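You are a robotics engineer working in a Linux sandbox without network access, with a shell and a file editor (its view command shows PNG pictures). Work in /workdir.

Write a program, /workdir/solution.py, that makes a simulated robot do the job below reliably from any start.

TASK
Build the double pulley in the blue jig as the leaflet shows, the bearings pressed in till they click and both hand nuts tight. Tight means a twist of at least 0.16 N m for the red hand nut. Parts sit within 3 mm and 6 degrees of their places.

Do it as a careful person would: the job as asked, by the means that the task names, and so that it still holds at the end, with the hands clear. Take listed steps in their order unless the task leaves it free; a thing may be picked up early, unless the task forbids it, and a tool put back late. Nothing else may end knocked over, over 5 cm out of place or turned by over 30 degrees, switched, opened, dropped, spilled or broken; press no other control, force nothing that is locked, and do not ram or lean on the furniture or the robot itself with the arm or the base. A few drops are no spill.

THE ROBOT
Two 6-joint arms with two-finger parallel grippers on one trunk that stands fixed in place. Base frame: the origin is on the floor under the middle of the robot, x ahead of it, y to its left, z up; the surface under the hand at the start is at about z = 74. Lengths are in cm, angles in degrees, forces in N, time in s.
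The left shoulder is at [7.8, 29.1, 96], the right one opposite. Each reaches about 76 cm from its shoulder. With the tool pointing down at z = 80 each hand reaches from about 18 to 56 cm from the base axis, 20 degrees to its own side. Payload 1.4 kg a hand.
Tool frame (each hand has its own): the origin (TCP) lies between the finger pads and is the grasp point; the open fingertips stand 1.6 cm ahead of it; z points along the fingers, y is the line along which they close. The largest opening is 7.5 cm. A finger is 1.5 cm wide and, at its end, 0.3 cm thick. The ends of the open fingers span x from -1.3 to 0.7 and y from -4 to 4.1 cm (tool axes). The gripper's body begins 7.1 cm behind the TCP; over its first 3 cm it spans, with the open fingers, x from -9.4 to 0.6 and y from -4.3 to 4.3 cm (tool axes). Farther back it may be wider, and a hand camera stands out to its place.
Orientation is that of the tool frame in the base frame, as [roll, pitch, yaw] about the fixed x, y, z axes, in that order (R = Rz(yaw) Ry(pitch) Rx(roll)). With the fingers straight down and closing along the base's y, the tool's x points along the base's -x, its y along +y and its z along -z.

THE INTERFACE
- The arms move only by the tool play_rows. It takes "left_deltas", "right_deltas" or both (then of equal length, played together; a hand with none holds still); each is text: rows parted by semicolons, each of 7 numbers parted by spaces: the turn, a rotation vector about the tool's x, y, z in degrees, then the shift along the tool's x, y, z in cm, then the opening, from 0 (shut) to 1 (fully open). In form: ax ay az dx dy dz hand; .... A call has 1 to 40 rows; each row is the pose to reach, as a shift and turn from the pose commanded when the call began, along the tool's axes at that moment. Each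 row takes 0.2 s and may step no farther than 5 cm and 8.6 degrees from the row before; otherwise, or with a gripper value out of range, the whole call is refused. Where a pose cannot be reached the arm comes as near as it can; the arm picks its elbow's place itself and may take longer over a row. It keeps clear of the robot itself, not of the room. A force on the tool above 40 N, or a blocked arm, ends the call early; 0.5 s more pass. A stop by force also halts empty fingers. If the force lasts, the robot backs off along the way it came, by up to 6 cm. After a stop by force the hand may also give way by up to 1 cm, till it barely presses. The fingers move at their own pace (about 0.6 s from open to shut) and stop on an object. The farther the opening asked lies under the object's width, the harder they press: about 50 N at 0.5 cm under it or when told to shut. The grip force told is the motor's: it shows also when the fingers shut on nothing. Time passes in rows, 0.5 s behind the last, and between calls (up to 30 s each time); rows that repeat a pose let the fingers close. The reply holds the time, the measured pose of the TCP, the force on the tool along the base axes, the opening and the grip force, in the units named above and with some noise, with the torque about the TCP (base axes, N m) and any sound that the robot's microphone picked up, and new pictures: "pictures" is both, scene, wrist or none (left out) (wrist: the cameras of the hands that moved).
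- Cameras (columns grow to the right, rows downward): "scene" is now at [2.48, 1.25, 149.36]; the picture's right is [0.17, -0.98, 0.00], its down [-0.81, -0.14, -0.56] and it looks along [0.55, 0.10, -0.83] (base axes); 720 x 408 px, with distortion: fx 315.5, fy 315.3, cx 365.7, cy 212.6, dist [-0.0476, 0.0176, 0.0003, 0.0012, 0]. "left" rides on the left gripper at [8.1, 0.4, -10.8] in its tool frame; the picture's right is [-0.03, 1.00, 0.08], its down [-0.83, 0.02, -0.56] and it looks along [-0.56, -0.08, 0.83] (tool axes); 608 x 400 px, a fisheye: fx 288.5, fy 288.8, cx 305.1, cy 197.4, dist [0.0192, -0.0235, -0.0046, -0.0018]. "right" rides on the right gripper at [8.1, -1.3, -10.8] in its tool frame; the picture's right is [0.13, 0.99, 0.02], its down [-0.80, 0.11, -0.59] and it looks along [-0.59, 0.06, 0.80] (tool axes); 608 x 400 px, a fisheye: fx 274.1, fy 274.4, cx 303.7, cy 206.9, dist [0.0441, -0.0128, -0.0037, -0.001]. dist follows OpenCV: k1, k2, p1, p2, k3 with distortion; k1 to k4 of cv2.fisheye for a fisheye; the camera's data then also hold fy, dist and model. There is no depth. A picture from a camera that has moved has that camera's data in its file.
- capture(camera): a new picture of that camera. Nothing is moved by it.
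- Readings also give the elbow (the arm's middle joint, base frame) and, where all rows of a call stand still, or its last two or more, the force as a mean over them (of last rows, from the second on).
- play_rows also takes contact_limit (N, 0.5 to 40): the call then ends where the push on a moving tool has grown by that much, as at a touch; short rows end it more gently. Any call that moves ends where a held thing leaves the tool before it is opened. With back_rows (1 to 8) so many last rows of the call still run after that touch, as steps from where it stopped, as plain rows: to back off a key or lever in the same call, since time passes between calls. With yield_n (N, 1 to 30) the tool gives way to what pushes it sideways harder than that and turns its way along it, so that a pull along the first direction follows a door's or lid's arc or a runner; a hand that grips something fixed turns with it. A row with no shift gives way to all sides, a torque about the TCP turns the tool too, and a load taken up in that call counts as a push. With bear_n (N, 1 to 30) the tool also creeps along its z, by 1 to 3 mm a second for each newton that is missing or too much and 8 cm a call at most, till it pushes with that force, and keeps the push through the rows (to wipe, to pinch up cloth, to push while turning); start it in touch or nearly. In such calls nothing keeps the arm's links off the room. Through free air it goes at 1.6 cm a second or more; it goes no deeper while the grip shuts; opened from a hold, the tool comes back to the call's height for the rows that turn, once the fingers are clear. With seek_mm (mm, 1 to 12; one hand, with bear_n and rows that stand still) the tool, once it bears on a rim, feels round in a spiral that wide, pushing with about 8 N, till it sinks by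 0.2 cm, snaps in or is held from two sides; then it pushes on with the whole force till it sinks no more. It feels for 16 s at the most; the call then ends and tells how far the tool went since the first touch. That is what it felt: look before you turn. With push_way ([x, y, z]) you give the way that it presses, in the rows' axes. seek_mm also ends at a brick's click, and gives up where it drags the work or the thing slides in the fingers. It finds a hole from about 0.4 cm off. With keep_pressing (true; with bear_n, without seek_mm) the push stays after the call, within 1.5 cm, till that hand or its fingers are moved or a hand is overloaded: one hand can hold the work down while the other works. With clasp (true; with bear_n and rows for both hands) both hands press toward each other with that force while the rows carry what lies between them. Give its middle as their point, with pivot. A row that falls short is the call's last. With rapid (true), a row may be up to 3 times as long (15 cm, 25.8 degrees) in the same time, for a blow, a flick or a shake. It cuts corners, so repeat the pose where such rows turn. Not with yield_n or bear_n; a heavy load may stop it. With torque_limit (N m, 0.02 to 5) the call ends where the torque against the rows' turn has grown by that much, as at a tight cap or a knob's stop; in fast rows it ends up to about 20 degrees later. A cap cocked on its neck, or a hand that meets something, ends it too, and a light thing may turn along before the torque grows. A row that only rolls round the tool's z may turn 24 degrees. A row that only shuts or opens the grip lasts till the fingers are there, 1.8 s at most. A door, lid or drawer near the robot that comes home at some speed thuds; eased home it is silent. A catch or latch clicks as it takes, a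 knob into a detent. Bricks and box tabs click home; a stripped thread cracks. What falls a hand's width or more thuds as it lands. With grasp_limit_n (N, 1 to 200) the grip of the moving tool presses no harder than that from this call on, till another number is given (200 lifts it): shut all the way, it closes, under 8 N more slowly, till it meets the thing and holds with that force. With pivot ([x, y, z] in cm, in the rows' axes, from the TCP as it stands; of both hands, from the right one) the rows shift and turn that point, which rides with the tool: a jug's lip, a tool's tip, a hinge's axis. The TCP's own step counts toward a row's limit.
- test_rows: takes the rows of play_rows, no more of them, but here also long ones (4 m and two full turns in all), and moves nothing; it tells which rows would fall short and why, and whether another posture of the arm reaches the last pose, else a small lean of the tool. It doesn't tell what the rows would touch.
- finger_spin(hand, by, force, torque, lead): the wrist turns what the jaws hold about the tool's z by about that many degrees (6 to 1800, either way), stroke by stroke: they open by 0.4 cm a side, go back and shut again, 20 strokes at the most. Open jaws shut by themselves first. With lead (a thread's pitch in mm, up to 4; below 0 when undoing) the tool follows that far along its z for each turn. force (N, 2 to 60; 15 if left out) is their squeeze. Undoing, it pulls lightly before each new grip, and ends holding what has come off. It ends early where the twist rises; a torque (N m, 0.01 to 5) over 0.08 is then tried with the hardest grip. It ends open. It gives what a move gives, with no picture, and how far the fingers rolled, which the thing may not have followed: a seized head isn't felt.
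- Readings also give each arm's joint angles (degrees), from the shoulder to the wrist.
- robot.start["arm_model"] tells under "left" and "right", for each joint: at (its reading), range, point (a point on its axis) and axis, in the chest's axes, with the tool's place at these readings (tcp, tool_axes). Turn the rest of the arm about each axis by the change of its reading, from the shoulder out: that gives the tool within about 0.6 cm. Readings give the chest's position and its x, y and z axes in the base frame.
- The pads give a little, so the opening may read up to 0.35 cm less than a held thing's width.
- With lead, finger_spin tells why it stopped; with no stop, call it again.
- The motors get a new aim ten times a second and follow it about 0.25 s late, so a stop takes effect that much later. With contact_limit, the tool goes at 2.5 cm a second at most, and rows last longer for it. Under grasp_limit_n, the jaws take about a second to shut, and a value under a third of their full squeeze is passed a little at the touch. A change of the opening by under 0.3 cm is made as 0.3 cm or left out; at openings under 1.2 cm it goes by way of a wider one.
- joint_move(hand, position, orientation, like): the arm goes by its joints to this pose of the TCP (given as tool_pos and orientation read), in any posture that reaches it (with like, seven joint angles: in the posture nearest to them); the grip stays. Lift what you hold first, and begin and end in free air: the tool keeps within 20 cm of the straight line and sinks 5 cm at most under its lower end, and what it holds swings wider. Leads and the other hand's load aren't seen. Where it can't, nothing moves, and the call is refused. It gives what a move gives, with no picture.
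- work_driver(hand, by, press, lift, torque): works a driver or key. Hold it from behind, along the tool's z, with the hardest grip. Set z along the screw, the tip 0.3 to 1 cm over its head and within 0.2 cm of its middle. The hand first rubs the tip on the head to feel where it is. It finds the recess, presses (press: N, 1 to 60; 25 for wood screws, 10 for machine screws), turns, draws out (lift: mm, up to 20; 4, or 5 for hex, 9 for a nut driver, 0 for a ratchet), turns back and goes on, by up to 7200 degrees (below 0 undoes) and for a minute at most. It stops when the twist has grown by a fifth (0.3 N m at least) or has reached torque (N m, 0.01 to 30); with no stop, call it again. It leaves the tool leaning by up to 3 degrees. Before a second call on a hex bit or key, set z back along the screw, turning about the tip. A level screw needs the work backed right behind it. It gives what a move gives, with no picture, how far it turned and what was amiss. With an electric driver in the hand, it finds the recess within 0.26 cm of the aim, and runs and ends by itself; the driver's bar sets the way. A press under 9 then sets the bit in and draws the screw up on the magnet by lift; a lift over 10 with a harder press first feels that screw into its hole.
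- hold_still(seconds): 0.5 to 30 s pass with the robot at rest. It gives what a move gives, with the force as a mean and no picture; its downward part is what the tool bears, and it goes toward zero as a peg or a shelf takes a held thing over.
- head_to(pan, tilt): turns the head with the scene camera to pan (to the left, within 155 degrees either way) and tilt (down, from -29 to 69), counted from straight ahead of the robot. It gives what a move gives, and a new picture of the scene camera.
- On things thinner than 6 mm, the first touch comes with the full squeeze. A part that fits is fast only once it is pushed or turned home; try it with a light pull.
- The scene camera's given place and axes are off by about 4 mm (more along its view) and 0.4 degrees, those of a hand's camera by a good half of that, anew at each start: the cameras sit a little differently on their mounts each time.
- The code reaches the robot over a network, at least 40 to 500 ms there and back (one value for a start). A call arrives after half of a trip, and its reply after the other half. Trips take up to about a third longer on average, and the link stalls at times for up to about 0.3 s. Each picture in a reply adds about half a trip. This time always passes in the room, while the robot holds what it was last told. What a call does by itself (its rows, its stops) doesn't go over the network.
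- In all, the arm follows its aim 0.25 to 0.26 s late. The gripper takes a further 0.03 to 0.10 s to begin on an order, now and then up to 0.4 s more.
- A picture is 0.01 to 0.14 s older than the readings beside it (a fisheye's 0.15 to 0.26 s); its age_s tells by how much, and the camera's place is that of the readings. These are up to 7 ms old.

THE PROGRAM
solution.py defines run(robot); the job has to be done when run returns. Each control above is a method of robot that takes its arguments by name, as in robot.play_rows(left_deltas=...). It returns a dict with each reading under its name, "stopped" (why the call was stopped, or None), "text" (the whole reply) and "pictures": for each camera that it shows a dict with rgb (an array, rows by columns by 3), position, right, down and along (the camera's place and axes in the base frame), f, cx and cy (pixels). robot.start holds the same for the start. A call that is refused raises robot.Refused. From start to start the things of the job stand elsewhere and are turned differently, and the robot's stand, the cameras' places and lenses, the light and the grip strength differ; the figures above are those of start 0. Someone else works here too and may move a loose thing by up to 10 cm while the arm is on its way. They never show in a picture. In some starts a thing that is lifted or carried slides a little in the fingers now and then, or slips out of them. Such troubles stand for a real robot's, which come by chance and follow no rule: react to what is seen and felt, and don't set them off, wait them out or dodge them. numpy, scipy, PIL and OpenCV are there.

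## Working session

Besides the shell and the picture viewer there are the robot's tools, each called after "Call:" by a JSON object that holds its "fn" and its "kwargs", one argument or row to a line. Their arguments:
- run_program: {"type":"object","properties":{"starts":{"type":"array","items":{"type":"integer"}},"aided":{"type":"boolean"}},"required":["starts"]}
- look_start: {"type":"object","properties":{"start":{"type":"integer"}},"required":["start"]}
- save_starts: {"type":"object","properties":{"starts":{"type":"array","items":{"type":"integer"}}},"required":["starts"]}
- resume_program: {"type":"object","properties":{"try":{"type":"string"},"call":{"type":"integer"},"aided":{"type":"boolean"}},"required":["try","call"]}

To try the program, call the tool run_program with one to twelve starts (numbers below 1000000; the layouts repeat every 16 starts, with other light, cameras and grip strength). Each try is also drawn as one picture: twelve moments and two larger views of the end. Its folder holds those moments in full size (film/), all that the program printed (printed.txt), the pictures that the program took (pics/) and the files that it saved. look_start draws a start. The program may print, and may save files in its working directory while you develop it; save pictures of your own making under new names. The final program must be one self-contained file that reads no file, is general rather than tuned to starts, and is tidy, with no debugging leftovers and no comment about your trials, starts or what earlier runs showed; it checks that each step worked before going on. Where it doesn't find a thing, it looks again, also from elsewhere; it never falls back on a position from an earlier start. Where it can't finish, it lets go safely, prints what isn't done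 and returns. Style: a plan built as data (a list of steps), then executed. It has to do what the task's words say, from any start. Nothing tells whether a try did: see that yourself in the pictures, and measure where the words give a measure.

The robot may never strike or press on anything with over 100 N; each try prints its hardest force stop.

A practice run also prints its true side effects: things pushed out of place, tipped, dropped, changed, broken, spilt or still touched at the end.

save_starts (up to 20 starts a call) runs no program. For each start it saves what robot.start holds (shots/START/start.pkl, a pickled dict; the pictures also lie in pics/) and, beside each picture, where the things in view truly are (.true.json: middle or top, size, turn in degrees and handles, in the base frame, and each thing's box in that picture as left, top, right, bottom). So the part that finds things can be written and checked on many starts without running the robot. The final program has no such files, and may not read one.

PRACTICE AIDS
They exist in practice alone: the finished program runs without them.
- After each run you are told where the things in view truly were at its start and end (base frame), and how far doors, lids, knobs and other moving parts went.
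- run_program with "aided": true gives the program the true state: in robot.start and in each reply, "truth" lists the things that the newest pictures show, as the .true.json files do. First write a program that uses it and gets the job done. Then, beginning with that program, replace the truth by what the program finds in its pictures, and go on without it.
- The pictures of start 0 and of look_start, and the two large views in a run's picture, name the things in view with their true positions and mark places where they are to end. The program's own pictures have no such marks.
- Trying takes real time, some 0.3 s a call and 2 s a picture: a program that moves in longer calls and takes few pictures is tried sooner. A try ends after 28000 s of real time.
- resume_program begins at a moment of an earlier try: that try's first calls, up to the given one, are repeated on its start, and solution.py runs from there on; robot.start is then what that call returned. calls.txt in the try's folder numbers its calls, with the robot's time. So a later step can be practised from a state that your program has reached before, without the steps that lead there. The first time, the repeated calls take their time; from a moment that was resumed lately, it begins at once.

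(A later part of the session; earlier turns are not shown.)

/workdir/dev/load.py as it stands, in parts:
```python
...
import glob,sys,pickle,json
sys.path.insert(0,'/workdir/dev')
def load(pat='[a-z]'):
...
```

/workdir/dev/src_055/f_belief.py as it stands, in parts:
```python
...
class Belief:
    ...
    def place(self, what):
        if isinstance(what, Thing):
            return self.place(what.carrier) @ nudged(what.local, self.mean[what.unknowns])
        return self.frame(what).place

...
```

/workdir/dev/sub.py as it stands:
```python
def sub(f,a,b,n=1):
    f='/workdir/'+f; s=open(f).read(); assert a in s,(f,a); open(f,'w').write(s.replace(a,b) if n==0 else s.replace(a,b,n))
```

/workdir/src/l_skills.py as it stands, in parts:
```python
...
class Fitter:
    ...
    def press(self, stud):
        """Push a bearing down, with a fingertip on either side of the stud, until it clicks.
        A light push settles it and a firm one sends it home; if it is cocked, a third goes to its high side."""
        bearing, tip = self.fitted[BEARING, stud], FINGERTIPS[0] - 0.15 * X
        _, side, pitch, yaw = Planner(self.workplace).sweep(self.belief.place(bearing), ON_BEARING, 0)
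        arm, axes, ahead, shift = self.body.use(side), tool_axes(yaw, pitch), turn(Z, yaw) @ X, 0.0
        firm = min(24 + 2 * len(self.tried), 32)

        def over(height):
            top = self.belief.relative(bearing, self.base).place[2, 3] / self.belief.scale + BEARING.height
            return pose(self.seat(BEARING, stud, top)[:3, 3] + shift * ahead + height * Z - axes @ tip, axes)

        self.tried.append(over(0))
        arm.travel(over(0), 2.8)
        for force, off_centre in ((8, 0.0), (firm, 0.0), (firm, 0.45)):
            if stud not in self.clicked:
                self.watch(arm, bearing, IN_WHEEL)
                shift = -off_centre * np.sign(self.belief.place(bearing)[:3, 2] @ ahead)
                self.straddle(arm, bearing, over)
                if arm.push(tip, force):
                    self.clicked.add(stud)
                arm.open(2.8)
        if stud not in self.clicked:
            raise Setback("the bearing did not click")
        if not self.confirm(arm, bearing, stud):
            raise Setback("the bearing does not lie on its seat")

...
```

Call:
{"fn": "run_program", "kwargs": {
  "starts": [248,249,250,251,252,253,254,255,256,257,258,259]
}}

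```text
start 248: the program ran to its end; ended at 2100 s after 918 calls; force stops 0; side effects: none; picture: runs/062_start248/film.png
truly, at the start (base frame, cm): studded side plate middle [66.8, 33.8, 77.0], turned -128.0 degrees; orange cable guard middle [30.2, -15.1, 75.9], turned -159.0 degrees; drilled side plate middle [60.1, -16.7, 75.4], turned 82.0 degrees; brass bush middle [33.4, 15.8, 75.0], turned -142.0 degrees; black pulley wheel middle [46.8, 42.7, 75.0], turned 137.0 degrees; white spacer middle [35.1, 37.6, 74.5], turned -62.0 degrees; brass bush middle [37.2, -14.2, 75.0], turned 122.0 degrees; black pulley wheel middle [36.6, -21.2, 75.0], turned 63.0 degrees; white spacer middle [58.5, 8.2, 74.5], turned 152.0 degrees; ball bearing middle [35.5, 28.4, 74.5], turned 117.0 degrees; red hand nut middle [37.0, 3.3, 75.1], turned 159.0 degrees; ball bearing middle [45.5, 15.9, 74.5], turned 85.0 degrees; red hand nut middle [34.2, -4.9, 75.1], turned 68.0 degrees; plate rest middle [59.9, -17.2, 74.6], turned -73.0 degrees
truly, at the end (base frame, cm): studded side plate middle [52.1, 5.3, 78.8], turned -94.0 degrees; orange cable guard middle [52.1, 5.3, 78.1], turned -94.0 degrees; drilled side plate middle [52.1, 5.3, 80.3], turned 87.0 degrees; black pulley wheel middle [52.3, 9.6, 78.0], turned 62.0 degrees; black pulley wheel middle [51.9, 1.1, 78.0], turned 104.0 degrees; red hand nut middle [52.4, 9.7, 81.6], turned 86.0 degrees; red hand nut middle [51.9, 1.1, 81.6], turned 34.0 degrees; yellow weight plate middle [43.8, 87.3, 77.7], turned -3.0 degrees
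To put the second bush on: the bush does not show between the fingers.
The pulley is built.

start 249: the program ran to its end; ended at 1873 s after 731 calls; force stops 0; side effects: none; picture: runs/062_start249/film.png
truly, at the start (base frame, cm): studded side plate middle [52.0, 30.8, 77.1], turned -97.0 degrees; orange cable guard middle [37.4, 19.7, 76.0], turned 158.0 degrees; drilled side plate middle [52.3, -17.6, 75.4], turned 67.0 degrees; brass bush middle [62.4, -11.5, 75.0], turned 118.0 degrees; black pulley wheel middle [34.2, 45.5, 75.0], turned 124.0 degrees; white spacer middle [62.1, 12.8, 74.4], turned -29.0 degrees; brass bush middle [39.9, 28.1, 75.0], turned 126.0 degrees; black pulley wheel middle [44.4, -28.3, 75.0], turned -54.0 degrees; white spacer middle [31.0, -11.7, 74.4], turned -6.0 degrees; ball bearing middle [60.5, 7.3, 74.4], turned -84.0 degrees; red hand nut middle [33.0, 31.4, 75.1], turned -13.0 degrees; ball bearing middle [33.3, -24.6, 74.4], turned -165.0 degrees; red hand nut middle [31.0, 9.7, 75.1], turned -86.0 degrees; plate rest middle [52.8, -17.6, 74.6], turned -122.0 degrees
truly, at the end (base frame, cm): studded side plate middle [52.1, 9.3, 79.1], turned -89.0 degrees; orange cable guard middle [52.1, 9.3, 78.3], turned 90.0 degrees; drilled side plate middle [52.1, 9.3, 80.6], turned 90.0 degrees; black pulley wheel middle [52.1, 13.8, 78.2], turned 39.0 degrees; black pulley wheel middle [52.1, 4.8, 78.2], turned -18.0 degrees; red hand nut middle [52.0, 14.0, 82.1], turned 115.0 degrees; red hand nut middle [52.0, 4.9, 82.1], turned 145.0 degrees; yellow weight plate middle [37.9, 90.5, 77.6], turned 1.0 degrees
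The pulley is built.

start 250: the program ran to its end; ended at 1745 s after 836 calls; force stops 0; side effects: none; picture: runs/062_start250/film.png
truly, at the start (base frame, cm): studded side plate middle [71.2, 2.0, 76.3], turned 64.0 degrees; orange cable guard middle [35.3, -33.8, 75.2], turned 55.0 degrees; drilled side plate middle [52.0, -45.6, 74.6], turned -43.0 degrees; brass bush middle [44.9, -32.0, 74.2], turned 1.0 degrees; black pulley wheel middle [61.6, 21.4, 74.2], turned 39.0 degrees; white spacer middle [44.0, 23.9, 73.6], turned -79.0 degrees; brass bush middle [46.1, 17.5, 74.2], turned -35.0 degrees; black pulley wheel middle [40.3, -53.2, 74.2], turned 40.0 degrees; white spacer middle [61.1, -50.1, 73.6], turned -151.0 degrees; ball bearing middle [51.2, 21.7, 73.6], turned -159.0 degrees; red hand nut middle [42.8, -37.3, 74.3], turned 31.0 degrees; ball bearing middle [67.1, -17.0, 73.6], turned 151.0 degrees; red hand nut middle [37.9, -8.9, 74.3], turned 174.0 degrees
truly, at the end (base frame, cm): studded side plate middle [56.4, -16.1, 78.2], turned 75.0 degrees; orange cable guard middle [56.4, -16.0, 77.5], turned 76.0 degrees; drilled side plate middle [56.4, -16.0, 79.7], turned 75.0 degrees; black pulley wheel middle [55.3, -20.3, 77.3], turned 22.0 degrees; white spacer middle [55.2, -20.3, 79.0], turned -141.0 degrees; black pulley wheel middle [57.5, -11.7, 77.3], turned 122.0 degrees; white spacer middle [57.5, -11.8, 79.0], turned -106.0 degrees; ball bearing middle [55.3, -20.3, 78.1], turned 139.0 degrees; red hand nut middle [55.4, -20.4, 81.1], turned -40.0 degrees; ball bearing middle [57.5, -11.7, 78.1], turned 149.0 degrees; red hand nut middle [57.6, -11.7, 81.1], turned 33.0 degrees; plate rest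 middle [51.5, -45.7, 73.8], turned -79.0 degrees
The pulley is built.

start 251: the program ran to its end; ended at 1817 s after 735 calls; force stops 0; side effects: none; picture: runs/062_start251/film.png
truly, at the start (base frame, cm): studded side plate middle [57.1, 7.8, 76.6], turned 115.0 degrees; orange cable guard middle [59.4, -3.6, 75.5], turned -4.0 degrees; drilled side plate middle [54.7, -36.1, 75.0], turned 88.0 degrees; brass bush middle [37.6, -11.3, 74.6], turned -126.0 degrees; black pulley wheel middle [58.5, 23.3, 74.6], turned -76.0 degrees; white spacer middle [34.7, 10.1, 74.1], turned -59.0 degrees; brass bush middle [62.4, 0.0, 74.6], turned 11.0 degrees; black pulley wheel middle [26.1, -42.2, 74.6], turned -22.0 degrees; white spacer middle [31.3, -14.9, 74.1], turned -64.0 degrees; ball bearing middle [34.7, -5.1, 74.1], turned 136.0 degrees; red hand nut middle [49.4, 24.1, 74.7], turned -70.0 degrees; ball bearing middle [47.7, -36.0, 74.1], turned 120.0 degrees; red hand nut middle [28.7, -34.1, 74.7], turned 132.0 degrees; plate rest middle [54.5, -35.6, 74.2], turned -67.0 degrees; yellow weight plate middle [50.6, 72.8, 77.3], turned -10.0 degrees; red weight plate middle [51.4, 77.2, 79.1], turned -10.0 degrees
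truly, at the end (base frame, cm): studded side plate middle [49.1, -9.6, 78.5], turned 80.0 degrees; orange cable guard middle [49.1, -9.6, 77.8], turned 79.0 degrees; drilled side plate middle [49.0, -9.7, 79.9], turned -100.0 degrees; black pulley wheel middle [48.3, -13.9, 77.6], turned -134.0 degrees; black pulley wheel middle [49.8, -5.4, 77.6], turned 104.0 degrees; ball bearing middle [48.3, -13.9, 78.4], turned 95.0 degrees; red hand nut middle [48.4, -13.8, 81.3], turned 30.0 degrees; ball bearing middle [49.8, -5.4, 78.4], turned 153.0 degrees; red hand nut middle [49.8, -5.5, 81.3], turned -114.0 degrees; yellow weight plate middle [50.6, 72.8, 77.3], turned -10.0 degrees; red weight plate middle [51.4, 77.2, 79.1], turned -10.0 degrees; plate rest middle [54.5, -35.6, 74.2], turned -67.0 degrees; blue weight plate middle [52.1, 81.5, 78.1], turned -10.0 degrees
To put the second wheel on: the left arm was stopped: stopped in row 11 (left hand): the held thing left the tool; the commanded pose is now the measured one.
To put the second wheel on: the wheel is not where it was.
The pulley is built.

start 252: the program ran to its end; ended at 2041 s after 676 calls; force stops 0; side effects: none; picture: runs/062_start252/film.png
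truly, at the start (base frame, cm): studded side plate middle [32.8, 25.7, 77.0], turned -94.0 degrees; orange cable guard middle [47.6, 13.4, 76.0], turned 122.0 degrees; drilled side plate middle [58.6, -27.5, 75.4], turned 86.0 degrees; brass bush middle [43.9, -32.7, 75.0], turned 140.0 degrees; black pulley wheel middle [53.7, 28.4, 75.1], turned -82.0 degrees; white spacer middle [33.3, 3.0, 74.5], turned -94.0 degrees; brass bush middle [42.9, 3.6, 75.0], turned 142.0 degrees; black pulley wheel middle [64.6, 0.4, 75.1], turned 144.0 degrees; white spacer middle [55.0, -15.3, 74.5], turned 69.0 degrees; ball bearing middle [57.4, 18.0, 74.5], turned -172.0 degrees; red hand nut middle [37.9, -21.9, 75.1], turned -77.0 degrees; ball bearing middle [49.9, -22.2, 74.5], turned -146.0 degrees; red hand nut middle [51.8, 18.2, 75.1], turned -165.0 degrees; plate rest middle [58.3, -27.1, 74.6], turned -105.0 degrees; yellow weight plate middle [33.6, 79.9, 77.7], turned 5.0 degrees; red weight plate middle [33.8, 82.1, 79.6], turned 2.0 degrees
truly, at the end (base frame, cm): studded side plate middle [49.2, -3.4, 78.9], turned -89.0 degrees; orange cable guard middle [49.2, -3.4, 78.2], turned 90.0 degrees; drilled side plate middle [49.2, -3.4, 80.4], turned 91.0 degrees; black pulley wheel middle [49.1, 0.8, 78.1], turned -140.0 degrees; black pulley wheel middle [49.3, -7.7, 78.1], turned 115.0 degrees; ball bearing middle [49.1, 0.8, 78.8], turned 150.0 degrees; red hand nut middle [49.3, -7.9, 81.8], turned -79.0 degrees; ball bearing middle [49.3, -7.7, 78.8], turned -131.0 degrees; red hand nut middle [49.0, 1.0, 81.8], turned 138.0 degrees; yellow weight plate middle [33.6, 79.9, 77.7], turned 5.0 degrees; red weight plate middle [33.8, 82.1, 79.6], turned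 2.0 degrees; blue weight plate middle [33.7, 86.5, 78.5], turned 2.0 degrees; slotted plate holder middle [33.6, 88.7, 75.3], turned -88.0 degrees
The pulley is built.

start 253: the program ran to its end; ended at 2269 s after 928 calls; force stops 0; side effects: none; picture: runs/062_start253/film.png
truly, at the start (base frame, cm): studded side plate middle [61.2, 44.2, 76.4], turned 138.0 degrees; orange cable guard middle [49.7, 25.5, 75.3], turned 74.0 degrees; drilled side plate middle [64.1, -8.1, 74.5], turned 35.0 degrees; brass bush middle [41.1, 36.3, 74.3], turned -64.0 degrees; black pulley wheel middle [68.6, 25.7, 74.3], turned -165.0 degrees; white spacer middle [44.9, 4.3, 73.7], turned -12.0 degrees; brass bush middle [36.4, 26.2, 74.3], turned 148.0 degrees; black pulley wheel middle [66.5, 10.2, 74.3], turned -104.0 degrees; white spacer middle [49.2, 33.3, 73.7], turned -104.0 degrees; ball bearing middle [46.7, -26.0, 73.7], turned -76.0 degrees; red hand nut middle [41.6, 46.5, 74.4], turned -18.0 degrees; ball bearing middle [33.6, 4.4, 73.7], turned -39.0 degrees; red hand nut middle [44.8, -5.5, 74.4], turned -135.0 degrees
truly, at the end (base frame, cm): studded side plate middle [55.1, 11.7, 78.4], turned 92.0 degrees; orange cable guard middle [55.0, 11.7, 77.6], turned 91.0 degrees; drilled side plate middle [55.1, 11.7, 79.9], turned -88.0 degrees; black pulley wheel middle [55.2, 7.2, 77.5], turned 157.0 degrees; black pulley wheel middle [54.9, 16.3, 77.5], turned 3.0 degrees; red hand nut middle [55.2, 7.0, 81.4], turned -121.0 degrees; red hand nut middle [54.9, 16.2, 81.4], turned -92.0 degrees
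To put the first wheel on: the left arm was stopped: stopped in row 8 (left hand): the held thing left the tool; the commanded pose is now the measured one.
To put the second wheel on: the wheel does not show between the fingers.
To press the first bearing in till it clicks: the bearing did not click.
To press the second bearing in till it clicks: the bearing did not click.
To press the second bearing in till it clicks: the bearing did not click.
To put the second spacer on: the spacer is not where it was.
The pulley is built.

start 254: the program ran to its end; ended at 1577 s after 649 calls; force stops 0; side effects: none; picture: runs/062_start254/film.png
truly, at the start (base frame, cm): studded side plate middle [48.6, 33.6, 77.6], turned 165.0 degrees; orange cable guard middle [34.5, 22.7, 76.5], turned -18.0 degrees; drilled side plate middle [60.0, -13.3, 75.8], turned 78.0 degrees; brass bush middle [50.9, 16.9, 75.5], turned -48.0 degrees; black pulley wheel middle [56.8, -1.7, 75.5], turned -95.0 degrees; white spacer middle [53.0, 3.8, 74.9], turned 148.0 degrees; brass bush middle [43.6, -42.8, 75.5], turned 158.0 degrees; black pulley wheel middle [51.8, -22.4, 75.5], turned -93.0 degrees; white spacer middle [49.5, -9.9, 74.9], turned -9.0 degrees; ball bearing middle [39.6, 30.6, 74.9], turned -93.0 degrees; red hand nut middle [35.8, -6.3, 75.6], turned 78.0 degrees; ball bearing middle [53.1, -31.9, 74.9], turned 5.0 degrees; red hand nut middle [27.9, 28.3, 75.6], turned -94.0 degrees
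truly, at the end (base frame, cm): studded side plate middle [46.5, 2.5, 79.5], turned 102.0 degrees; orange cable guard middle [46.5, 2.5, 78.8], turned -79.0 degrees; drilled side plate middle [46.6, 2.4, 81.0], turned 102.0 degrees; black pulley wheel middle [47.4, -1.9, 78.6], turned -52.0 degrees; black pulley wheel middle [45.6, 6.9, 78.6], turned -28.0 degrees; red hand nut middle [45.5, 6.8, 82.4], turned -136.0 degrees; red hand nut middle [47.4, -1.7, 82.4], turned 80.0 degrees
The pulley is built.

start 255: the program ran to its end; ended at 1771 s after 701 calls; force stops 0; side effects: none; picture: runs/062_start255/film.png
truly, at the start (base frame, cm): studded side plate middle [49.1, 34.9, 76.6], turned 102.0 degrees; orange cable guard middle [52.0, -11.4, 75.5], turned 174.0 degrees; drilled side plate middle [63.2, -16.5, 75.0], turned 132.0 degrees; brass bush middle [37.0, 5.4, 74.6], turned 106.0 degrees; black pulley wheel middle [36.2, 39.8, 74.6], turned -69.0 degrees; white spacer middle [43.2, 4.9, 74.1], turned -174.0 degrees; brass bush middle [58.1, -4.6, 74.6], turned -1.0 degrees; black pulley wheel middle [44.2, -22.6, 74.6], turned -109.0 degrees; white spacer middle [53.9, 22.5, 74.1], turned 79.0 degrees; ball bearing middle [39.8, 10.9, 74.1], turned -81.0 degrees; red hand nut middle [28.0, 23.8, 74.7], turned -133.0 degrees; ball bearing middle [34.5, 23.4, 74.1], turned -42.0 degrees; red hand nut middle [38.3, -3.1, 74.7], turned 136.0 degrees; leaflet middle [72.3, 21.3, 87.1], turned -82.0 degrees
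truly, at the end (base frame, cm): studded side plate middle [48.1, 12.4, 78.5], turned 95.0 degrees; orange cable guard middle [48.1, 12.4, 77.8], turned -85.0 degrees; drilled side plate middle [48.1, 12.5, 79.9], turned -85.0 degrees; black pulley wheel middle [47.8, 16.6, 77.6], turned -143.0 degrees; black pulley wheel middle [48.5, 8.1, 77.6], turned -57.0 degrees; red hand nut middle [48.6, 8.1, 81.3], turned -13.0 degrees; red hand nut middle [47.7, 16.5, 81.3], turned -84.0 degrees; yellow weight plate middle [27.4, 92.3, 77.3], turned 6.0 degrees
To put the second bearing on: the bearing is not where it was.
To put the second spacer on: the spacer is not where it was.
The pulley is built.

start 256: the program ran to its end; ended at 1939 s after 727 calls; force stops 0; side effects: none; picture: runs/062_start256/film.png
truly, at the start (base frame, cm): studded side plate middle [39.7, 19.4, 77.1], turned 121.0 degrees; orange cable guard middle [48.9, 30.5, 76.0], turned 45.0 degrees; drilled side plate middle [48.9, -11.9, 75.3], turned 107.0 degrees; brass bush middle [32.6, 12.8, 75.0], turned 42.0 degrees; black pulley wheel middle [58.0, 45.3, 75.0], turned -142.0 degrees; white spacer middle [39.5, 31.9, 74.5], turned -131.0 degrees; brass bush middle [34.1, -6.1, 75.0], turned 139.0 degrees; black pulley wheel middle [46.4, -29.7, 75.0], turned 59.0 degrees; white spacer middle [37.8, 37.4, 74.5], turned -98.0 degrees; ball bearing middle [60.1, 14.0, 74.5], turned 78.0 degrees; red hand nut middle [29.6, 36.0, 75.1], turned -111.0 degrees; ball bearing middle [35.6, -15.3, 74.5], turned 2.0 degrees; red hand nut middle [62.7, -7.7, 75.1], turned 166.0 degrees; plate rest middle [48.3, -11.8, 74.5], turned -70.0 degrees
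truly, at the end (base frame, cm): studded side plate middle [51.8, 11.5, 79.1], turned 93.0 degrees; orange cable guard middle [51.9, 11.5, 78.4], turned 93.0 degrees; drilled side plate middle [51.9, 11.6, 80.6], turned 93.0 degrees; black pulley wheel middle [51.6, 16.1, 78.2], turned 149.0 degrees; black pulley wheel middle [52.1, 7.1, 78.2], turned 115.0 degrees; red hand nut middle [51.6, 16.2, 82.1], turned 111.0 degrees; red hand nut middle [52.1, 7.2, 82.1], turned 81.0 degrees
The pulley is built.

start 257: the program ran to its end; ended at 1973 s after 817 calls; force stops 0; side effects: none; picture: runs/062_start257/film.png
truly, at the start (base frame, cm): studded side plate middle [68.4, 36.3, 76.5], turned -79.0 degrees; orange cable guard middle [61.0, 4.1, 75.4], turned -94.0 degrees; drilled side plate middle [63.6, -17.7, 74.9], turned 129.0 degrees; brass bush middle [40.8, -10.3, 74.4], turned -8.0 degrees; black pulley wheel middle [37.1, -22.2, 74.5], turned -22.0 degrees; white spacer middle [35.7, -1.6, 73.9], turned 32.0 degrees; brass bush middle [52.2, -15.7, 74.4], turned 50.0 degrees; black pulley wheel middle [51.8, 39.2, 74.5], turned 120.0 degrees; white spacer middle [64.6, -30.4, 73.9], turned 3.0 degrees; ball bearing middle [38.2, 14.8, 73.9], turned -141.0 degrees; red hand nut middle [41.5, 11.4, 74.6], turned -169.0 degrees; ball bearing middle [32.1, 10.3, 73.9], turned -139.0 degrees; red hand nut middle [27.9, 33.8, 74.6], turned -88.0 degrees
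truly, at the end (base frame, cm): studded side plate middle [52.6, 3.6, 78.4], turned -83.0 degrees; orange cable guard middle [52.7, 3.7, 77.7], turned -83.0 degrees; drilled side plate middle [52.7, 3.6, 79.9], turned 97.0 degrees; black pulley wheel middle [53.3, -0.7, 77.5], turned 19.0 degrees; black pulley wheel middle [52.1, 8.0, 77.5], turned 52.0 degrees; ball bearing middle [52.1, 8.0, 78.3], turned -136.0 degrees; red hand nut middle [52.0, 8.2, 81.4], turned 113.0 degrees; ball bearing middle [53.3, -0.7, 78.3], turned -149.0 degrees; red hand nut middle [53.2, -0.6, 81.4], turned 113.0 degrees; yellow weight plate middle [28.9, 82.7, 77.1], turned 8.0 degrees; red weight plate middle [28.2, 87.0, 79.0], turned 8.0 degrees; blue weight plate middle [27.6, 91.4, 77.9], turned 8.0 degrees
To put the first bush on: the bush does not show between the fingers.
The pulley is built.

start 258: the program ran to its end; ended at 1976 s after 896 calls; force stops 0; side effects: none; picture: runs/062_start258/film.png
truly, at the start (base frame, cm): studded side plate middle [44.0, 27.6, 76.7], turned 93.0 degrees; orange cable guard middle [39.5, 16.6, 75.6], turned -167.0 degrees; drilled side plate middle [58.3, -20.5, 74.9], turned -59.0 degrees; brass bush middle [42.1, -29.9, 74.6], turned -147.0 degrees; black pulley wheel middle [38.6, 3.4, 74.6], turned -119.0 degrees; white spacer middle [33.3, -4.6, 74.0], turned -68.0 degrees; brass bush middle [33.7, -25.7, 74.6], turned 105.0 degrees; black pulley wheel middle [35.3, -39.1, 74.6], turned 70.0 degrees; white spacer middle [32.3, -0.3, 74.0], turned 154.0 degrees; ball bearing middle [60.7, 18.9, 74.0], turned -12.0 degrees; red hand nut middle [31.4, 17.8, 74.7], turned -14.0 degrees; ball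 bearing middle [58.1, -3.9, 74.0], turned 62.0 degrees; red hand nut middle [41.1, -8.9, 74.7], turned -11.0 degrees; plate rest middle [58.4, -20.2, 74.1], turned -76.0 degrees
truly, at the end (base frame, cm): studded side plate middle [51.4, -0.3, 78.7], turned 86.0 degrees; orange cable guard middle [51.4, -0.3, 77.9], turned -94.0 degrees; drilled side plate middle [51.4, -0.3, 80.2], turned 86.0 degrees; black pulley wheel middle [51.8, 4.2, 77.8], turned -132.0 degrees; black pulley wheel middle [51.0, -4.7, 77.8], turned 140.0 degrees; red hand nut middle [51.2, -4.8, 81.7], turned 10.0 degrees; red hand nut middle [51.8, 4.4, 81.7], turned 82.0 degrees; yellow weight plate middle [44.2, 81.9, 77.2], turned -4.0 degrees; red weight plate middle [44.5, 86.3, 79.1], turned -4.0 degrees
To press the first bearing in till it clicks: the bearing did not click.
The pulley is built.

start 259: the program ran to its end; ended at 2037 s after 840 calls; force stops 0; side effects: none; picture: runs/062_start259/film.png
truly, at the start (base frame, cm): studded side plate middle [65.0, -10.1, 77.8], turned -63.0 degrees; orange cable guard middle [36.4, 13.8, 76.7], turned -152.0 degrees; drilled side plate middle [64.2, -33.1, 76.0], turned 95.0 degrees; brass bush middle [50.3, 13.5, 75.7], turned 149.0 degrees; black pulley wheel middle [53.3, -27.6, 75.7], turned 138.0 degrees; white spacer middle [38.5, 0.4, 75.1], turned -28.0 degrees; brass bush middle [47.0, 8.6, 75.7], turned 109.0 degrees; black pulley wheel middle [49.2, -36.7, 75.7], turned 53.0 degrees; white spacer middle [35.8, -20.0, 75.1], turned -123.0 degrees; ball bearing middle [33.7, 23.0, 75.1], turned -160.0 degrees; red hand nut middle [46.5, 22.5, 75.8], turned -73.0 degrees; ball bearing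 middle [44.4, -8.5, 75.1], turned 109.0 degrees; red hand nut middle [39.4, -24.6, 75.8], turned 55.0 degrees; plate rest middle [63.7, -33.5, 75.2], turned -76.0 degrees
truly, at the end (base frame, cm): studded side plate middle [52.7, -8.5, 79.8], turned -90.0 degrees; orange cable guard middle [52.7, -8.5, 79.0], turned 90.0 degrees; drilled side plate middle [52.7, -8.5, 81.3], turned -90.0 degrees; black pulley wheel middle [52.6, -4.0, 78.9], turned -163.0 degrees; black pulley wheel middle [52.7, -13.0, 78.9], turned 138.0 degrees; red hand nut middle [52.8, -13.1, 82.8], turned -35.0 degrees; red hand nut middle [52.5, -4.0, 82.8], turned -178.0 degrees; yellow weight plate middle [39.4, 72.8, 78.3], turned 1.0 degrees; red weight plate middle [39.3, 77.2, 80.2], turned 1.0 degrees; blue weight plate middle [39.3, 81.6, 79.1], turned 1.0 degrees; slotted plate holder middle [39.3, 83.8, 75.9], turned -89.0 degrees
To put the second hand nut on: the left arm was stopped: stopped in row 13 (left hand): the held thing left the tool; the commanded pose is now the measured one.
The pulley is built.
```

```bash
cd /workdir; cp -r src dev/src_062; for r in runs/062_*; do echo "${r: -3} pushes: $(grep ' push ' $r/trace.txt | awk '{printf "%s%s ",$3,substr($4,1,1)}') | twists: $(grep TIGHT $r/trace.txt | sed 's/.*M//' | tr '\n' ' ')"; done; awk '/STEP press the first/{on=1} /STEP put the first spacer/{exit} on' runs/062_start253/trace.txt | grep -v straddle | cut -c1-130
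```

```text
248 pushes: 8F 24T 8F 24T  | twists: 0.48 0.5 0.45 
249 pushes: 8F 24T 8F 24T  | twists: 0.55 0.47 0.63 
250 pushes: 8F 24T 8F 24T  | twists: 0.64 0.54 0.47 
251 pushes: 8F 24T 8F 24T  | twists: 0.47 0.48 0.52 
252 pushes: 8F 24T 8F 24T  | twists: 0.89 0.49 0.55 
253 pushes: 8F 24F 24F 8F 26T 8F 24F 24F 8F 26F 26F 8F 28T  | twists: 0.57 0.61 0.55 
254 pushes: 8F 24T 8F 24T  | twists: 0.47 0.41 0.69 
255 pushes: 8F 24T 8F 24T  | twists: 0.51 0.6 0.54 
256 pushes: 8F 24T 8F 24T  | twists: 0.62 0.55 0.58 
257 pushes: 8F 24T 8F 24T  | twists: 0.55 0.54 0.51 
258 pushes: 8F 24F 24F 8F 26T 8F 24T  | twists: 0.49 0.43 0.62 
259 pushes: 8F 24T 8F 24T  | twists: 0.62 0.57 0.54 
314 STEP press the first bearing in till it clicks cpu 115 scale 1.000
314   sweep 0 (4.802609133069599, 'left', 15, -12)
316   press    l bear11 q0.77/2.2/60  base[4.57 -0.02 3.30] y-59.4 t5.2 pinch[0.46 -0.23 7.32] op2.77 F-0 
318   look     l bear11 q0.75/1.8/75  base[4.58 -0.03 3.32] y-59.5 t5.6 pinch[0.25 0.15 2.07] op2.77 F-1 
320   look     l bear11 q0.75/1.3/63  base[4.58 -0.03 3.33] y-59.3 t5.4 pinch[0.50 0.19 1.92] op1.38 F0 
323   push 8 False
325   press    l bear11 q0.76/2.4/76  base[4.57 -0.02 3.28] y-59.0 t5.5 pinch[0.45 0.24 1.89] op2.77 F0 
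327   look     l bear11 q0.73/1.2/74  base[4.57 -0.02 3.27] y-59.0 t5.6 pinch[0.22 0.00 2.24] op2.77 F-0 
329   look     l bear11 q0.69/1.8/55  base[4.57 -0.02 3.26] y-59.0 t5.2 pinch[0.28 -0.01 1.75] op1.38 F0 
336   push 24 False
338   press    l bear11 q0.75/2.0/76  base[4.58 -0.01 2.77] y-59.4 t1.3 pinch[0.65 0.05 2.45] op2.77 F-0 
340   look     l bear11 q0.78/0.9/74  base[4.58 -0.01 2.76] y-59.4 t1.7 pinch[-0.19 0.01 2.09] op2.77 F-1 
342   look     l bear11 q0.74/1.6/36  base[4.58 -0.01 2.73] y-59.4 t1.8 pinch[-0.18 -0.03 1.80] op1.38 F0 
349   push 24 False
350 SETBACK the bearing did not click
351   sweep 0 (5.922310410444645, 'left', 25, -48)
353   press    l bear11 q0.86/0.9/63  base[4.59 0.02 2.75] y-59.3 t1.6 pinch[0.29 -0.19 7.28] op2.77 F-1 
355   look     l bear11 q0.77/0.8/76  base[4.59 0.02 2.76] y-59.3 t1.8 pinch[0.06 0.20 2.43] op2.77 F0 
357   look     l bear11 q0.77/1.3/60  base[4.59 0.02 2.75] y-59.3 t1.8 pinch[0.31 0.02 1.92] op1.38 F0  !jig0:0.40/2
360   push 8 False
362   press    l bear11 q0.77/0.5/77  base[4.59 0.02 2.74] y-59.3 t2.0 pinch[0.25 -0.01 1.94] op2.77 F0 
364   look     l bear11 q0.76/0.8/77  base[4.59 0.02 2.73] y-59.2 t1.8 pinch[0.36 0.15 2.42] op2.77 F0  !jig0:0.40/3
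366   look     l bear11 q0.79/1.3/56  base[4.59 0.02 2.75] y-59.2 t2.0 pinch[0.24 0.06 1.89] op1.38 F1 
370    >> play_rows None ['heard: snap']
371   push 26 True
374   confirm  l bear11 q0.86/0.7/62  base[4.58 0.03 2.62] y-59.0 t0.2 pinch[0.27 0.06 7.80] op2.77 F0 
374 STEP press the second bearing in till it clicks cpu 125 scale 1.001
374   sweep 0 (6.617908653107774, 'left', 25, 12)
376   press    l bear6 q0.84/3.0/61  base[-4.60 -0.07 3.28] y-40.5 t6.2 pinch[0.45 0.29 7.44] op2.77 F0 
378   look     l bear6 q0.78/4.1/76  base[-4.58 -0.06 3.30] y-40.8 t7.6 pinch[0.16 0.07 2.32] op2.77 F0 
380   look     l bear6 q0.72/3.7/63  base[-4.56 -0.05 3.32] y-40.6 t6.4 pinch[0.23 0.10 2.06] op1.38 F-0 
383   push 8 False
385   press    l bear6 q0.78/3.0/78  base[-4.56 -0.05 3.29] y-40.5 t7.8 pinch[0.13 0.01 2.19] op2.77 F-0  !dril3:0.52/7
387   look     l bear6 q0.80/1.6/76  base[-4.56 -0.04 3.29] y-40.7 t8.4 pinch[0.21 0.03 2.48] op2.77 F-1  !dril3:0.54/7
389   look     l bear6 q0.74/1.8/60  base[-4.55 -0.04 3.28] y-40.6 t8.4 pinch[0.21 0.03 2.06] op1.35 F1 
396   push 24 False
398   press    l bear6 q0.79/1.6/75  base[-4.55 -0.04 3.27] y-40.6 t9.1 pinch[0.16 0.02 2.42] op2.77 F-0  !dril3:0.51/7
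400   look     l bear6 q0.81/0.8/70  base[-4.55 -0.04 3.26] y-40.7 t9.3 pinch[-0.44 0.28 2.33] op2.77 F1 
402   look     l bear6 q0.80/1.1/50  base[-4.54 -0.04 3.28] y-40.8 t9.0 pinch[-0.28 0.20 2.01] op1.38 F1  !dril3:0.54/7
404   look     l bear6 q0.80/1.5/58  base[-4.54 -0.04 3.25] y-40.7 t8.8 pinch[-0.46 -0.16 2.53] op1.38 F0 
406   look     l bear6 q0.73/0.9/43  base[-4.54 -0.04 3.25] y-40.7 t9.2 pinch[-0.55 0.04 1.96] op1.38 F2 
408   look     l bear6 q0.83/0.9/63  base[-4.54 -0.04 3.26] y-40.7 t9.2 pinch[-0.18 -0.17 2.51] op1.38 F0 
410   look     l bear6 q0.69/1.5/57  base[-4.54 -0.04 3.26] y-40.6 t8.7 pinch[-0.08 -0.25 2.10] op1.35 F3 
417   push 24 False
418 SETBACK the bearing did not click
419   sweep 0 (6.77781887143188, 'left', 25, -60)
421   press    l bear6 q0.80/2.5/64  base[-4.54 -0.01 3.32] y-40.6 t8.9 pinch[0.41 -0.19 7.07] op2.77 F1 
423   look     l bear6 q0.68/1.2/77  base[-4.55 0.00 3.34] y-40.6 t9.1 pinch[0.25 -0.04 2.17] op2.77 F0 
425   look     l bear6 q0.69/1.3/62  base[-4.54 0.00 3.32] y-40.5 t9.3 pinch[0.38 -0.09 1.98] op1.38 F-2 
428   push 8 False
430   press    l bear6 q0.65/1.1/79  base[-4.55 0.01 3.31] y-40.6 t9.5 pinch[0.26 -0.19 1.82] op2.77 F-0 
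432   look     l bear6 q0.70/1.3/78  base[-4.55 0.01 3.32] y-40.7 t9.9 pinch[0.46 -0.10 2.42] op2.77 F0 
434   look     l bear6 q0.73/1.1/61  base[-4.55 0.01 3.31] y-40.6 t10.0 pinch[0.45 -0.02 1.89] op1.38 F0 
442   push 26 False
444   press    l bear6 q0.67/0.8/78  base[-4.55 0.02 3.30] y-40.7 t10.1 pinch[0.29 -0.16 2.02] op2.77 F0 
446   look     l bear6 q0.71/0.8/76  base[-4.55 0.02 3.30] y-40.6 t9.9 pinch[-0.20 -0.10 2.36] op2.77 F-0 
448   look     l bear6 q0.68/0.9/47  base[-4.55 0.02 3.29] y-40.6 t10.0 pinch[-0.03 0.01 1.98] op1.35 F0 
456   push 26 False
457 SETBACK the bearing did not click
458   sweep 0 (7.151213334251292, 'left', 30, -84)
460   press    l bear6 q0.79/1.9/64  base[-4.54 0.01 2.95] y-40.2 t1.9 pinch[0.50 0.07 7.81] op2.77 F-1 
462   look     l bear6 q0.75/1.4/78  base[-4.56 0.00 2.88] y-40.2 t1.9 pinch[0.45 -0.09 2.58] op2.77 F0 
464   look     l bear6 q0.74/1.7/62  base[-4.56 -0.01 2.85] y-40.3 t2.0 pinch[0.24 0.14 1.93] op1.38 F-0 
466   look     l bear6 q0.75/0.8/70  base[-4.57 -0.00 2.86] y-40.3 t2.0 pinch[0.25 -0.04 2.23] op1.38 F0 
468   look     l bear6 q0.71/0.6/63  base[-4.57 -0.00 2.86] y-40.4 t2.1 pinch[0.28 -0.02 1.93] op1.38 F0 
471   push 8 False
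473   press    l bear6 q0.67/2.6/75  base[-4.56 0.00 2.86] y-40.5 t2.3 pinch[0.21 -0.21 1.77] op2.77 F-0 
475   look     l bear6 q0.76/2.4/77  base[-4.56 0.02 2.86] y-40.4 t1.9 pinch[0.34 -0.02 2.39] op2.77 F-0 
477   look     l bear6 q0.78/1.5/64  base[-4.56 0.02 2.86] y-40.5 t1.9 pinch[0.37 -0.19 1.86] op1.38 F-0 
479   look     l bear6 q0.75/0.9/70  base[-4.56 0.03 2.87] y-40.5 t1.8 pinch[0.19 -0.17 2.24] op1.38 F1 
481   look     l bear6 q0.75/1.8/59  base[-4.57 0.02 2.86] y-40.5 t2.0 pinch[0.24 0.04 1.93] op1.38 F-1 
485    >> play_rows None ['heard: snap']
486   push 28 True
489   confirm  l bear6 q0.81/0.9/62  base[-4.62 0.01 2.72] y-40.4 t0.9 pinch[0.25 -0.06 7.89] op2.77 F1 
```

```bash
cd /workdir && awk '/STEP press the first/{on=1} /STEP press the second/{exit} on' runs/062_start258/trace.txt | cut -c1-112; cat dev/press2.py; sed -n '/def press/,/def straddle/p' dev/src_047/l_skills.py | head -40 | tail -26
```

```text
256 STEP press the first bearing in till it clicks cpu 74 scale 0.985
256   sweep 0 (5.850277879658584, 'left', 20, -24)
258   press    l bear11 q0.80/1.7/65  base[4.62 0.02 3.28] y-29.5 t8.2 pinch[0.48 -0.32 7.37] op2.82 F0 
260   look     l bear11 q0.66/1.5/82  base[4.62 0.02 3.29] y-29.5 t8.5 pinch[0.16 -0.03 2.19] op2.82 F-1 
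262   look     l bear11 q0.69/3.0/63  base[4.62 0.02 3.25] y-29.5 t9.5 pinch[0.33 0.13 1.93] op1.43 F0 
265   push 8 False
267   press    l bear11 q0.66/2.6/83  base[4.61 0.03 3.23] y-29.5 t10.7 pinch[0.27 0.09 1.89] op2.82 F0 
269   look     l bear11 q0.63/1.0/82  base[4.61 0.03 3.23] y-29.5 t11.0 pinch[0.22 0.10 2.14] op2.82 F-0 
271   look     l bear11 q0.68/1.5/58  base[4.61 0.03 3.21] y-29.5 t11.1 pinch[0.30 0.12 1.89] op1.43 F-0 
278   push 24 False
280   press    l bear11 q0.63/1.1/83  base[4.61 0.03 3.21] y-29.5 t11.6 pinch[0.37 0.10 1.87] op2.82 F-0 
282   look     l bear11 q0.67/0.6/80  base[4.61 0.03 3.21] y-29.4 t11.7 pinch[-0.05 -0.09 2.30] op2.82 F0 
284   look     l bear11 q0.66/1.0/50  base[4.61 0.03 3.19] y-29.4 t11.8 pinch[-0.01 -0.01 2.01] op1.43 F0 
291   push 24 False
292 SETBACK the bearing did not click
293   sweep 0 (8.862287381681352, 'left', 30, -24)
295   press    l bear11 q0.84/2.0/69  base[4.62 0.03 2.84] y-29.4 t3.0 pinch[-0.04 0.09 7.28] op2.82 F1 
297   look     l bear11 q0.74/1.1/82  base[4.61 0.02 2.80] y-29.3 t2.5 pinch[0.08 0.11 2.44] op2.82 F-1 
299   look     l bear11 q0.70/1.3/77  base[4.61 0.02 2.79] y-29.4 t2.6 pinch[0.31 0.23 2.12] op1.43 F-0 
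301   look     l bear11 q0.73/1.0/79  base[4.62 0.01 2.80] y-29.4 t2.6 pinch[0.17 -0.03 2.36] op1.43 F-2 
303   look     l bear11 q0.70/1.7/70  base[4.62 0.01 2.80] y-29.5 t2.2 pinch[0.23 -0.00 1.97] op1.43 F-0 
306   push 8 False
308   press    l bear11 q0.73/0.7/84  base[4.62 0.01 2.80] y-29.4 t1.9 pinch[0.13 0.01 1.88] op2.82 F0 
310   look     l bear11 q0.75/0.6/83  base[4.62 0.01 2.81] y-29.4 t2.0 pinch[0.14 0.01 2.39] op2.82 F-0 
312   look     l bear11 q0.69/1.9/63  base[4.62 0.01 2.81] y-29.5 t1.9 pinch[0.19 0.05 1.87] op1.43 F0 
316    >> play_rows None ['heard: snap']
317   push 26 True
320   confirm  l bear11 q0.84/1.3/66  base[4.60 -0.01 2.69] y-29.6 t1.5 pinch[0.14 0.06 7.77] op2.82 F-0 
import pickle,glob,sys,re,numpy as np
sys.path.insert(0,'/workdir'); import solution as S
rows=[]
for g in sys.argv[1:]:
  for d in sorted(glob.glob(f'/workdir/runs/{g}')):
    log,views,_=pickle.load(open(d+'/log.pkl','rb')); last=None
    for l in open(d+'/trace.txt'):
        if re.match(r'\d+\s+look ',l): last=int(l.split()[0])
        m=re.match(r'(\d+)\s+push (\d\d) (\w+)',l)
        if m:
            cam,things,(tool,op,sc)=views[last]; it=S.inverse(tool)
            P=lambda p:it@S.pose(p[:3,3]*sc,p[:3,:3])
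            B=min((P(p) for n,p,q in things if n=='bearing'),key=lambda p:np.linalg.norm(p[:3,3])); up=[P(p) for n,p,q in things if n=='jig'][0][:3,2]
            fw=S.unit(np.cross(S.Y,up)); tip=S.FINGERTIPS[0]-0.15*S.X-S.apply(B,S.Z*sc)
            F=max(log[i][2][cam+'_wrist_force'][2] for i in range(last,int(m[1])-2))
            rows.append((F,d[-3:],m[3],np.degrees(B[:3,2]@fw),np.degrees((B[:3,2]-up)[1]),tip@fw,tip[1],np.degrees(np.arcsin(-up[0])),np.degrees(up[1])))
rows.sort(reverse=True)
for r in rows[:12]: print('F%.0f %s %s lean fw %.1f side %.1f tip %.2f %.2f pitch %.0f roll %.1f'%r)
A=np.array([r[3:] for r in rows[12:]]); print('rest mean',A.mean(0).round(2),'sd',A.std(0).round(2)); print('rest cocked',[tuple(np.round(r[3:6],1)) for r in rows[12:] if np.hypot(r[3],r[4])>4])
    def press(self, stud):
        """Push a bearing down, with a fingertip on either side of the stud, until it clicks."""
        bearing, tip = self.fitted[BEARING, stud], FINGERTIPS[0] - 0.15 * X
        _, side, pitch, yaw = Planner(self.workplace).sweep(self.belief.place(bearing), ON_BEARING, 0)
        arm, axes = self.body.use(side), tool_axes(yaw, pitch)

        def over(height):
            foot = self.belief.relative(bearing, self.base).place[2, 3] / self.belief.scale
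            return pose(self.seat(BEARING, stud, foot + BEARING.height)[:3, 3] + height * Z - axes @ tip, axes)

        self.tried.append(over(0))
        arm.travel(over(0), 2.8)
        for force in (8, 40):
            if stud not in self.clicked:
                self.straddle(arm, bearing, over)
                if arm.push(tip, force):
                    self.clicked.add(stud)
                arm.open(2.8)
        if stud not in self.clicked:
            raise Setback("the bearing did not click")
        if not self.confirm(arm, bearing, stud):
            raise Setback("the bearing does not lie on its seat")

    def straddle(self, arm, bearing, over):
```

```bash
cd /workdir && cat > /tmp/ed.py <<'E'
import sys; sys.path.insert(0,'/workdir/dev')
from sub import sub
sub('src/l_skills.py','''A light push settles it and a firm one sends it home; if it is cocked, a third goes to its high side."""''','''A light push settles it and firm ones send it home. While it is cocked, they go to its high side."""''')
sub('src/l_skills.py','''        for force, off_centre in ((8, 0.0), (firm, 0.0), (firm, 0.45)):
''','''        for force in (8, firm, firm, firm):
''')
sub('src/l_skills.py','''                shift = -off_centre * np.sign(self.belief.place(bearing)[:3, 2] @ ahead)
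''','''                lean = np.degrees(self.belief.place(bearing)[:3, 2] @ ahead)
                shift = -0.45 * np.sign(lean) if abs(lean) > 4 else 0.0
''')
E
python3 /tmp/ed.py; cat > dev/p_press.py <<'E'

_bp=build_plan
def build_plan(): return _bp()[:12]
E
cat dev/p_cock.py | head -30; dev/build.sh dev/p_press.py
```

```text
_st=Fitter.straddle; COCKED=set()
def straddle(f,arm,bearing,over):
    if bearing not in COCKED:
        COCKED.add(bearing); d=unit(np.cross(over(0)[:3,1],Z))*(0.5 if len(COCKED)==2 and f.belief.scale<0.95 else -0.5); T('COCK')
        return _st(f,arm,bearing,lambda h:shifted(over(h),d))
    _st(f,arm,bearing,over)
Fitter.straddle=straddle
_bp=build_plan
def build_plan(): p=_bp(); return p[:12]+p[-1:]
2360 solution.py
```

Call:
{"fn": "run_program", "kwargs": {
  "starts": [253,258,215,232],
  "aided": true
}}

```text
start 253: the program ran to its end; ended at 683 s after 306 calls; force stops 0; side effects: none; picture: runs/063_start253/film.png
truly, at the start (base frame, cm): studded side plate middle [61.2, 44.2, 76.4], turned 138.0 degrees; orange cable guard middle [49.7, 25.5, 75.3], turned 74.0 degrees; drilled side plate middle [64.1, -8.1, 74.5], turned 35.0 degrees; brass bush middle [41.1, 36.3, 74.3], turned -64.0 degrees; black pulley wheel middle [68.6, 25.7, 74.3], turned -165.0 degrees; white spacer middle [44.9, 4.3, 73.7], turned -12.0 degrees; brass bush middle [36.4, 26.2, 74.3], turned 148.0 degrees; black pulley wheel middle [66.5, 10.2, 74.3], turned -104.0 degrees; white spacer middle [49.2, 33.3, 73.7], turned -104.0 degrees; ball bearing middle [46.7, -26.0, 73.7], turned -76.0 degrees; red hand nut middle [41.6, 46.5, 74.4], turned -18.0 degrees; ball bearing middle [33.6, 4.4, 73.7], turned -39.0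 degrees; red hand nut middle [44.8, -5.5, 74.4], turned -135.0 degrees
truly, at the end (base frame, cm): studded side plate middle [55.0, 11.7, 78.4], turned 93.0 degrees; orange cable guard middle [55.0, 11.7, 77.6], turned 93.0 degrees; drilled side plate middle [64.1, -8.1, 74.5], turned 35.0 degrees; black pulley wheel middle [55.3, 7.2, 77.5], turned 125.0 degrees; white spacer middle [44.9, 4.3, 73.7], turned -12.0 degrees; black pulley wheel middle [54.8, 16.3, 77.5], turned -157.0 degrees; ball bearing middle [55.3, 7.2, 78.3], turned -41.0 degrees; ball bearing middle [54.8, 16.3, 78.3], turned -19.0 degrees; red hand nut middle [44.8, -5.5, 74.4], turned -135.0 degrees; plate rest middle [64.3, -8.6, 73.8], turned -122.0 degrees; leaflet middle [86.6, 9.5, 86.2], turned -89.0 degrees
The pulley is built.

start 258: the program ran to its end; ended at 638 s after 343 calls; force stops 0; side effects: none; picture: runs/063_start258/film.png
truly, at the start (base frame, cm): studded side plate middle [44.0, 27.6, 76.7], turned 93.0 degrees; orange cable guard middle [39.5, 16.6, 75.6], turned -167.0 degrees; drilled side plate middle [58.3, -20.5, 74.9], turned -59.0 degrees; brass bush middle [42.1, -29.9, 74.6], turned -147.0 degrees; black pulley wheel middle [38.6, 3.4, 74.6], turned -119.0 degrees; white spacer middle [33.3, -4.6, 74.0], turned -68.0 degrees; brass bush middle [33.7, -25.7, 74.6], turned 105.0 degrees; black pulley wheel middle [35.3, -39.1, 74.6], turned 70.0 degrees; white spacer middle [32.3, -0.3, 74.0], turned 154.0 degrees; ball bearing middle [60.7, 18.9, 74.0], turned -12.0 degrees; red hand nut middle [31.4, 17.8, 74.7], turned -14.0 degrees; ball bearing middle [58.1, -3.9, 74.0], turned 62.0 degrees; red hand nut middle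 [41.1, -8.9, 74.7], turned -11.0 degrees; plate rest middle [58.4, -20.2, 74.1], turned -76.0 degrees
truly, at the end (base frame, cm): studded side plate middle [51.3, -0.2, 78.7], turned 86.0 degrees; orange cable guard middle [51.4, -0.2, 77.9], turned -94.0 degrees; drilled side plate middle [58.3, -20.5, 74.9], turned -59.0 degrees; black pulley wheel middle [51.7, 4.3, 77.8], turned -128.0 degrees; white spacer middle [33.3, -4.6, 74.0], turned -68.0 degrees; black pulley wheel middle [51.1, -4.7, 77.8], turned 149.0 degrees; white spacer middle [32.3, -0.3, 74.0], turned 154.0 degrees; ball bearing middle [51.1, -4.7, 78.6], turned -40.0 degrees; red hand nut middle [31.4, 17.8, 74.7], turned -14.0 degrees; ball bearing middle [51.7, 4.3, 78.6], turned 118.0 degrees; red hand nut middle [41.1, -8.9, 74.7], turned -11.0 degrees; plate rest middle [58.4, -20.2, 74.1], turned -76.0 degrees; leaflet middle [81.9, -2.1, 87.1], turned -91.0 degrees
To press the first bearing in till it clicks: the bearing did not click.
The pulley is built.

start 215: the program ran to its end; ended at 564 s after 285 calls; force stops 0; side effects: none; picture: runs/063_start215/film.png
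truly, at the start (base frame, cm): studded side plate middle [62.7, 10.7, 76.5], turned -59.0 degrees; orange cable guard middle [67.4, 22.1, 75.4], turned 66.0 degrees; drilled side plate middle [56.0, -21.6, 74.6], turned 129.0 degrees; brass bush middle [55.9, 25.9, 74.4], turned 56.0 degrees; black pulley wheel middle [43.3, 30.3, 74.4], turned -55.0 degrees; white spacer middle [51.3, 18.6, 73.8], turned -113.0 degrees; brass bush middle [57.3, -30.6, 74.4], turned 0.0 degrees; black pulley wheel middle [33.5, -8.5, 74.4], turned 180.0 degrees; white spacer middle [45.8, -1.4, 73.8], turned 109.0 degrees; ball bearing middle [38.5, -1.7, 73.8], turned 83.0 degrees; red hand nut middle [43.2, 8.5, 74.5], turned 124.0 degrees; ball bearing middle [63.6, 31.6, 73.8], turned 133.0 degrees; red hand nut middle [33.1, 11.1, 74.5], turned 51.0 degrees
truly, at the end (base frame, cm): studded side plate middle [52.8, 3.3, 78.4], turned -83.0 degrees; orange cable guard middle [52.8, 3.2, 77.7], turned 97.0 degrees; drilled side plate middle [56.0, -21.6, 74.6], turned 129.0 degrees; black pulley wheel middle [52.3, 7.7, 77.5], turned -109.0 degrees; white spacer middle [51.3, 18.6, 73.8], turned -113.0 degrees; black pulley wheel middle [53.3, -1.2, 77.5], turned -162.0 degrees; white spacer middle [45.8, -1.4, 73.8], turned 109.0 degrees; ball bearing middle [52.3, 7.7, 78.3], turned 86.0 degrees; red hand nut middle [43.2, 8.5, 74.5], turned 124.0 degrees; ball bearing middle [53.3, -1.2, 78.3], turned 84.0 degrees; red hand nut middle [33.1, 11.1, 74.5], turned 51.0 degrees; plate rest middle [56.4, -21.5, 73.9], turned -47.0 degrees; leaflet middle [83.3, 12.4, 87.4], turned -81.0 degrees
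The pulley is built.

start 232: the program ran to its end; ended at 850 s after 405 calls; force stops 0; side effects: none; picture: runs/063_start232/film.png
truly, at the start (base frame, cm): studded side plate middle [66.8, 33.8, 77.0], turned -128.0 degrees; orange cable guard middle [30.2, -15.1, 75.9], turned -159.0 degrees; drilled side plate middle [60.1, -16.7, 75.4], turned 82.0 degrees; brass bush middle [33.4, 15.8, 75.0], turned -142.0 degrees; black pulley wheel middle [46.8, 42.7, 75.0], turned 137.0 degrees; white spacer middle [35.1, 37.6, 74.5], turned -62.0 degrees; brass bush middle [37.2, -14.2, 75.0], turned 122.0 degrees; black pulley wheel middle [36.6, -21.2, 75.0], turned 63.0 degrees; white spacer middle [58.5, 8.2, 74.5], turned 152.0 degrees; ball bearing middle [35.5, 28.4, 74.5], turned 117.0 degrees; red hand nut middle [37.0, 3.3, 75.1], turned 159.0 degrees; ball bearing middle [45.5, 15.9, 74.5], turned 85.0 degrees; red hand nut middle [34.2, -4.9, 75.1], turned 68.0 degrees; plate rest middle [59.9, -17.2, 74.6], turned -73.0 degrees
truly, at the end (base frame, cm): studded side plate middle [52.0, 5.3, 78.8], turned -93.0 degrees; orange cable guard middle [52.0, 5.3, 78.1], turned -94.0 degrees; drilled side plate middle [60.1, -16.7, 75.4], turned 82.0 degrees; black pulley wheel middle [52.2, 9.6, 78.0], turned 62.0 degrees; black pulley wheel middle [51.9, 1.1, 78.0], turned 104.0 degrees; white spacer middle [48.5, 21.2, 74.5], turned 139.0 degrees; ball bearing middle [51.9, 1.1, 78.7], turned 98.0 degrees; red hand nut middle [37.0, 3.3, 75.1], turned 159.0 degrees; ball bearing middle [52.2, 9.6, 78.7], turned 87.0 degrees; red hand nut middle [34.2, -4.9, 75.1], turned 68.0 degrees; plate rest middle [59.9, -17.2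, 74.6], turned -73.0 degrees; leaflet middle [76.2, 3.2, 87.5], turned -92.0 degrees
To put the second bearing on: the bearing does not show between the fingers.
To press the second bearing in till it clicks: the bearing did not click.
The pulley is built.
```

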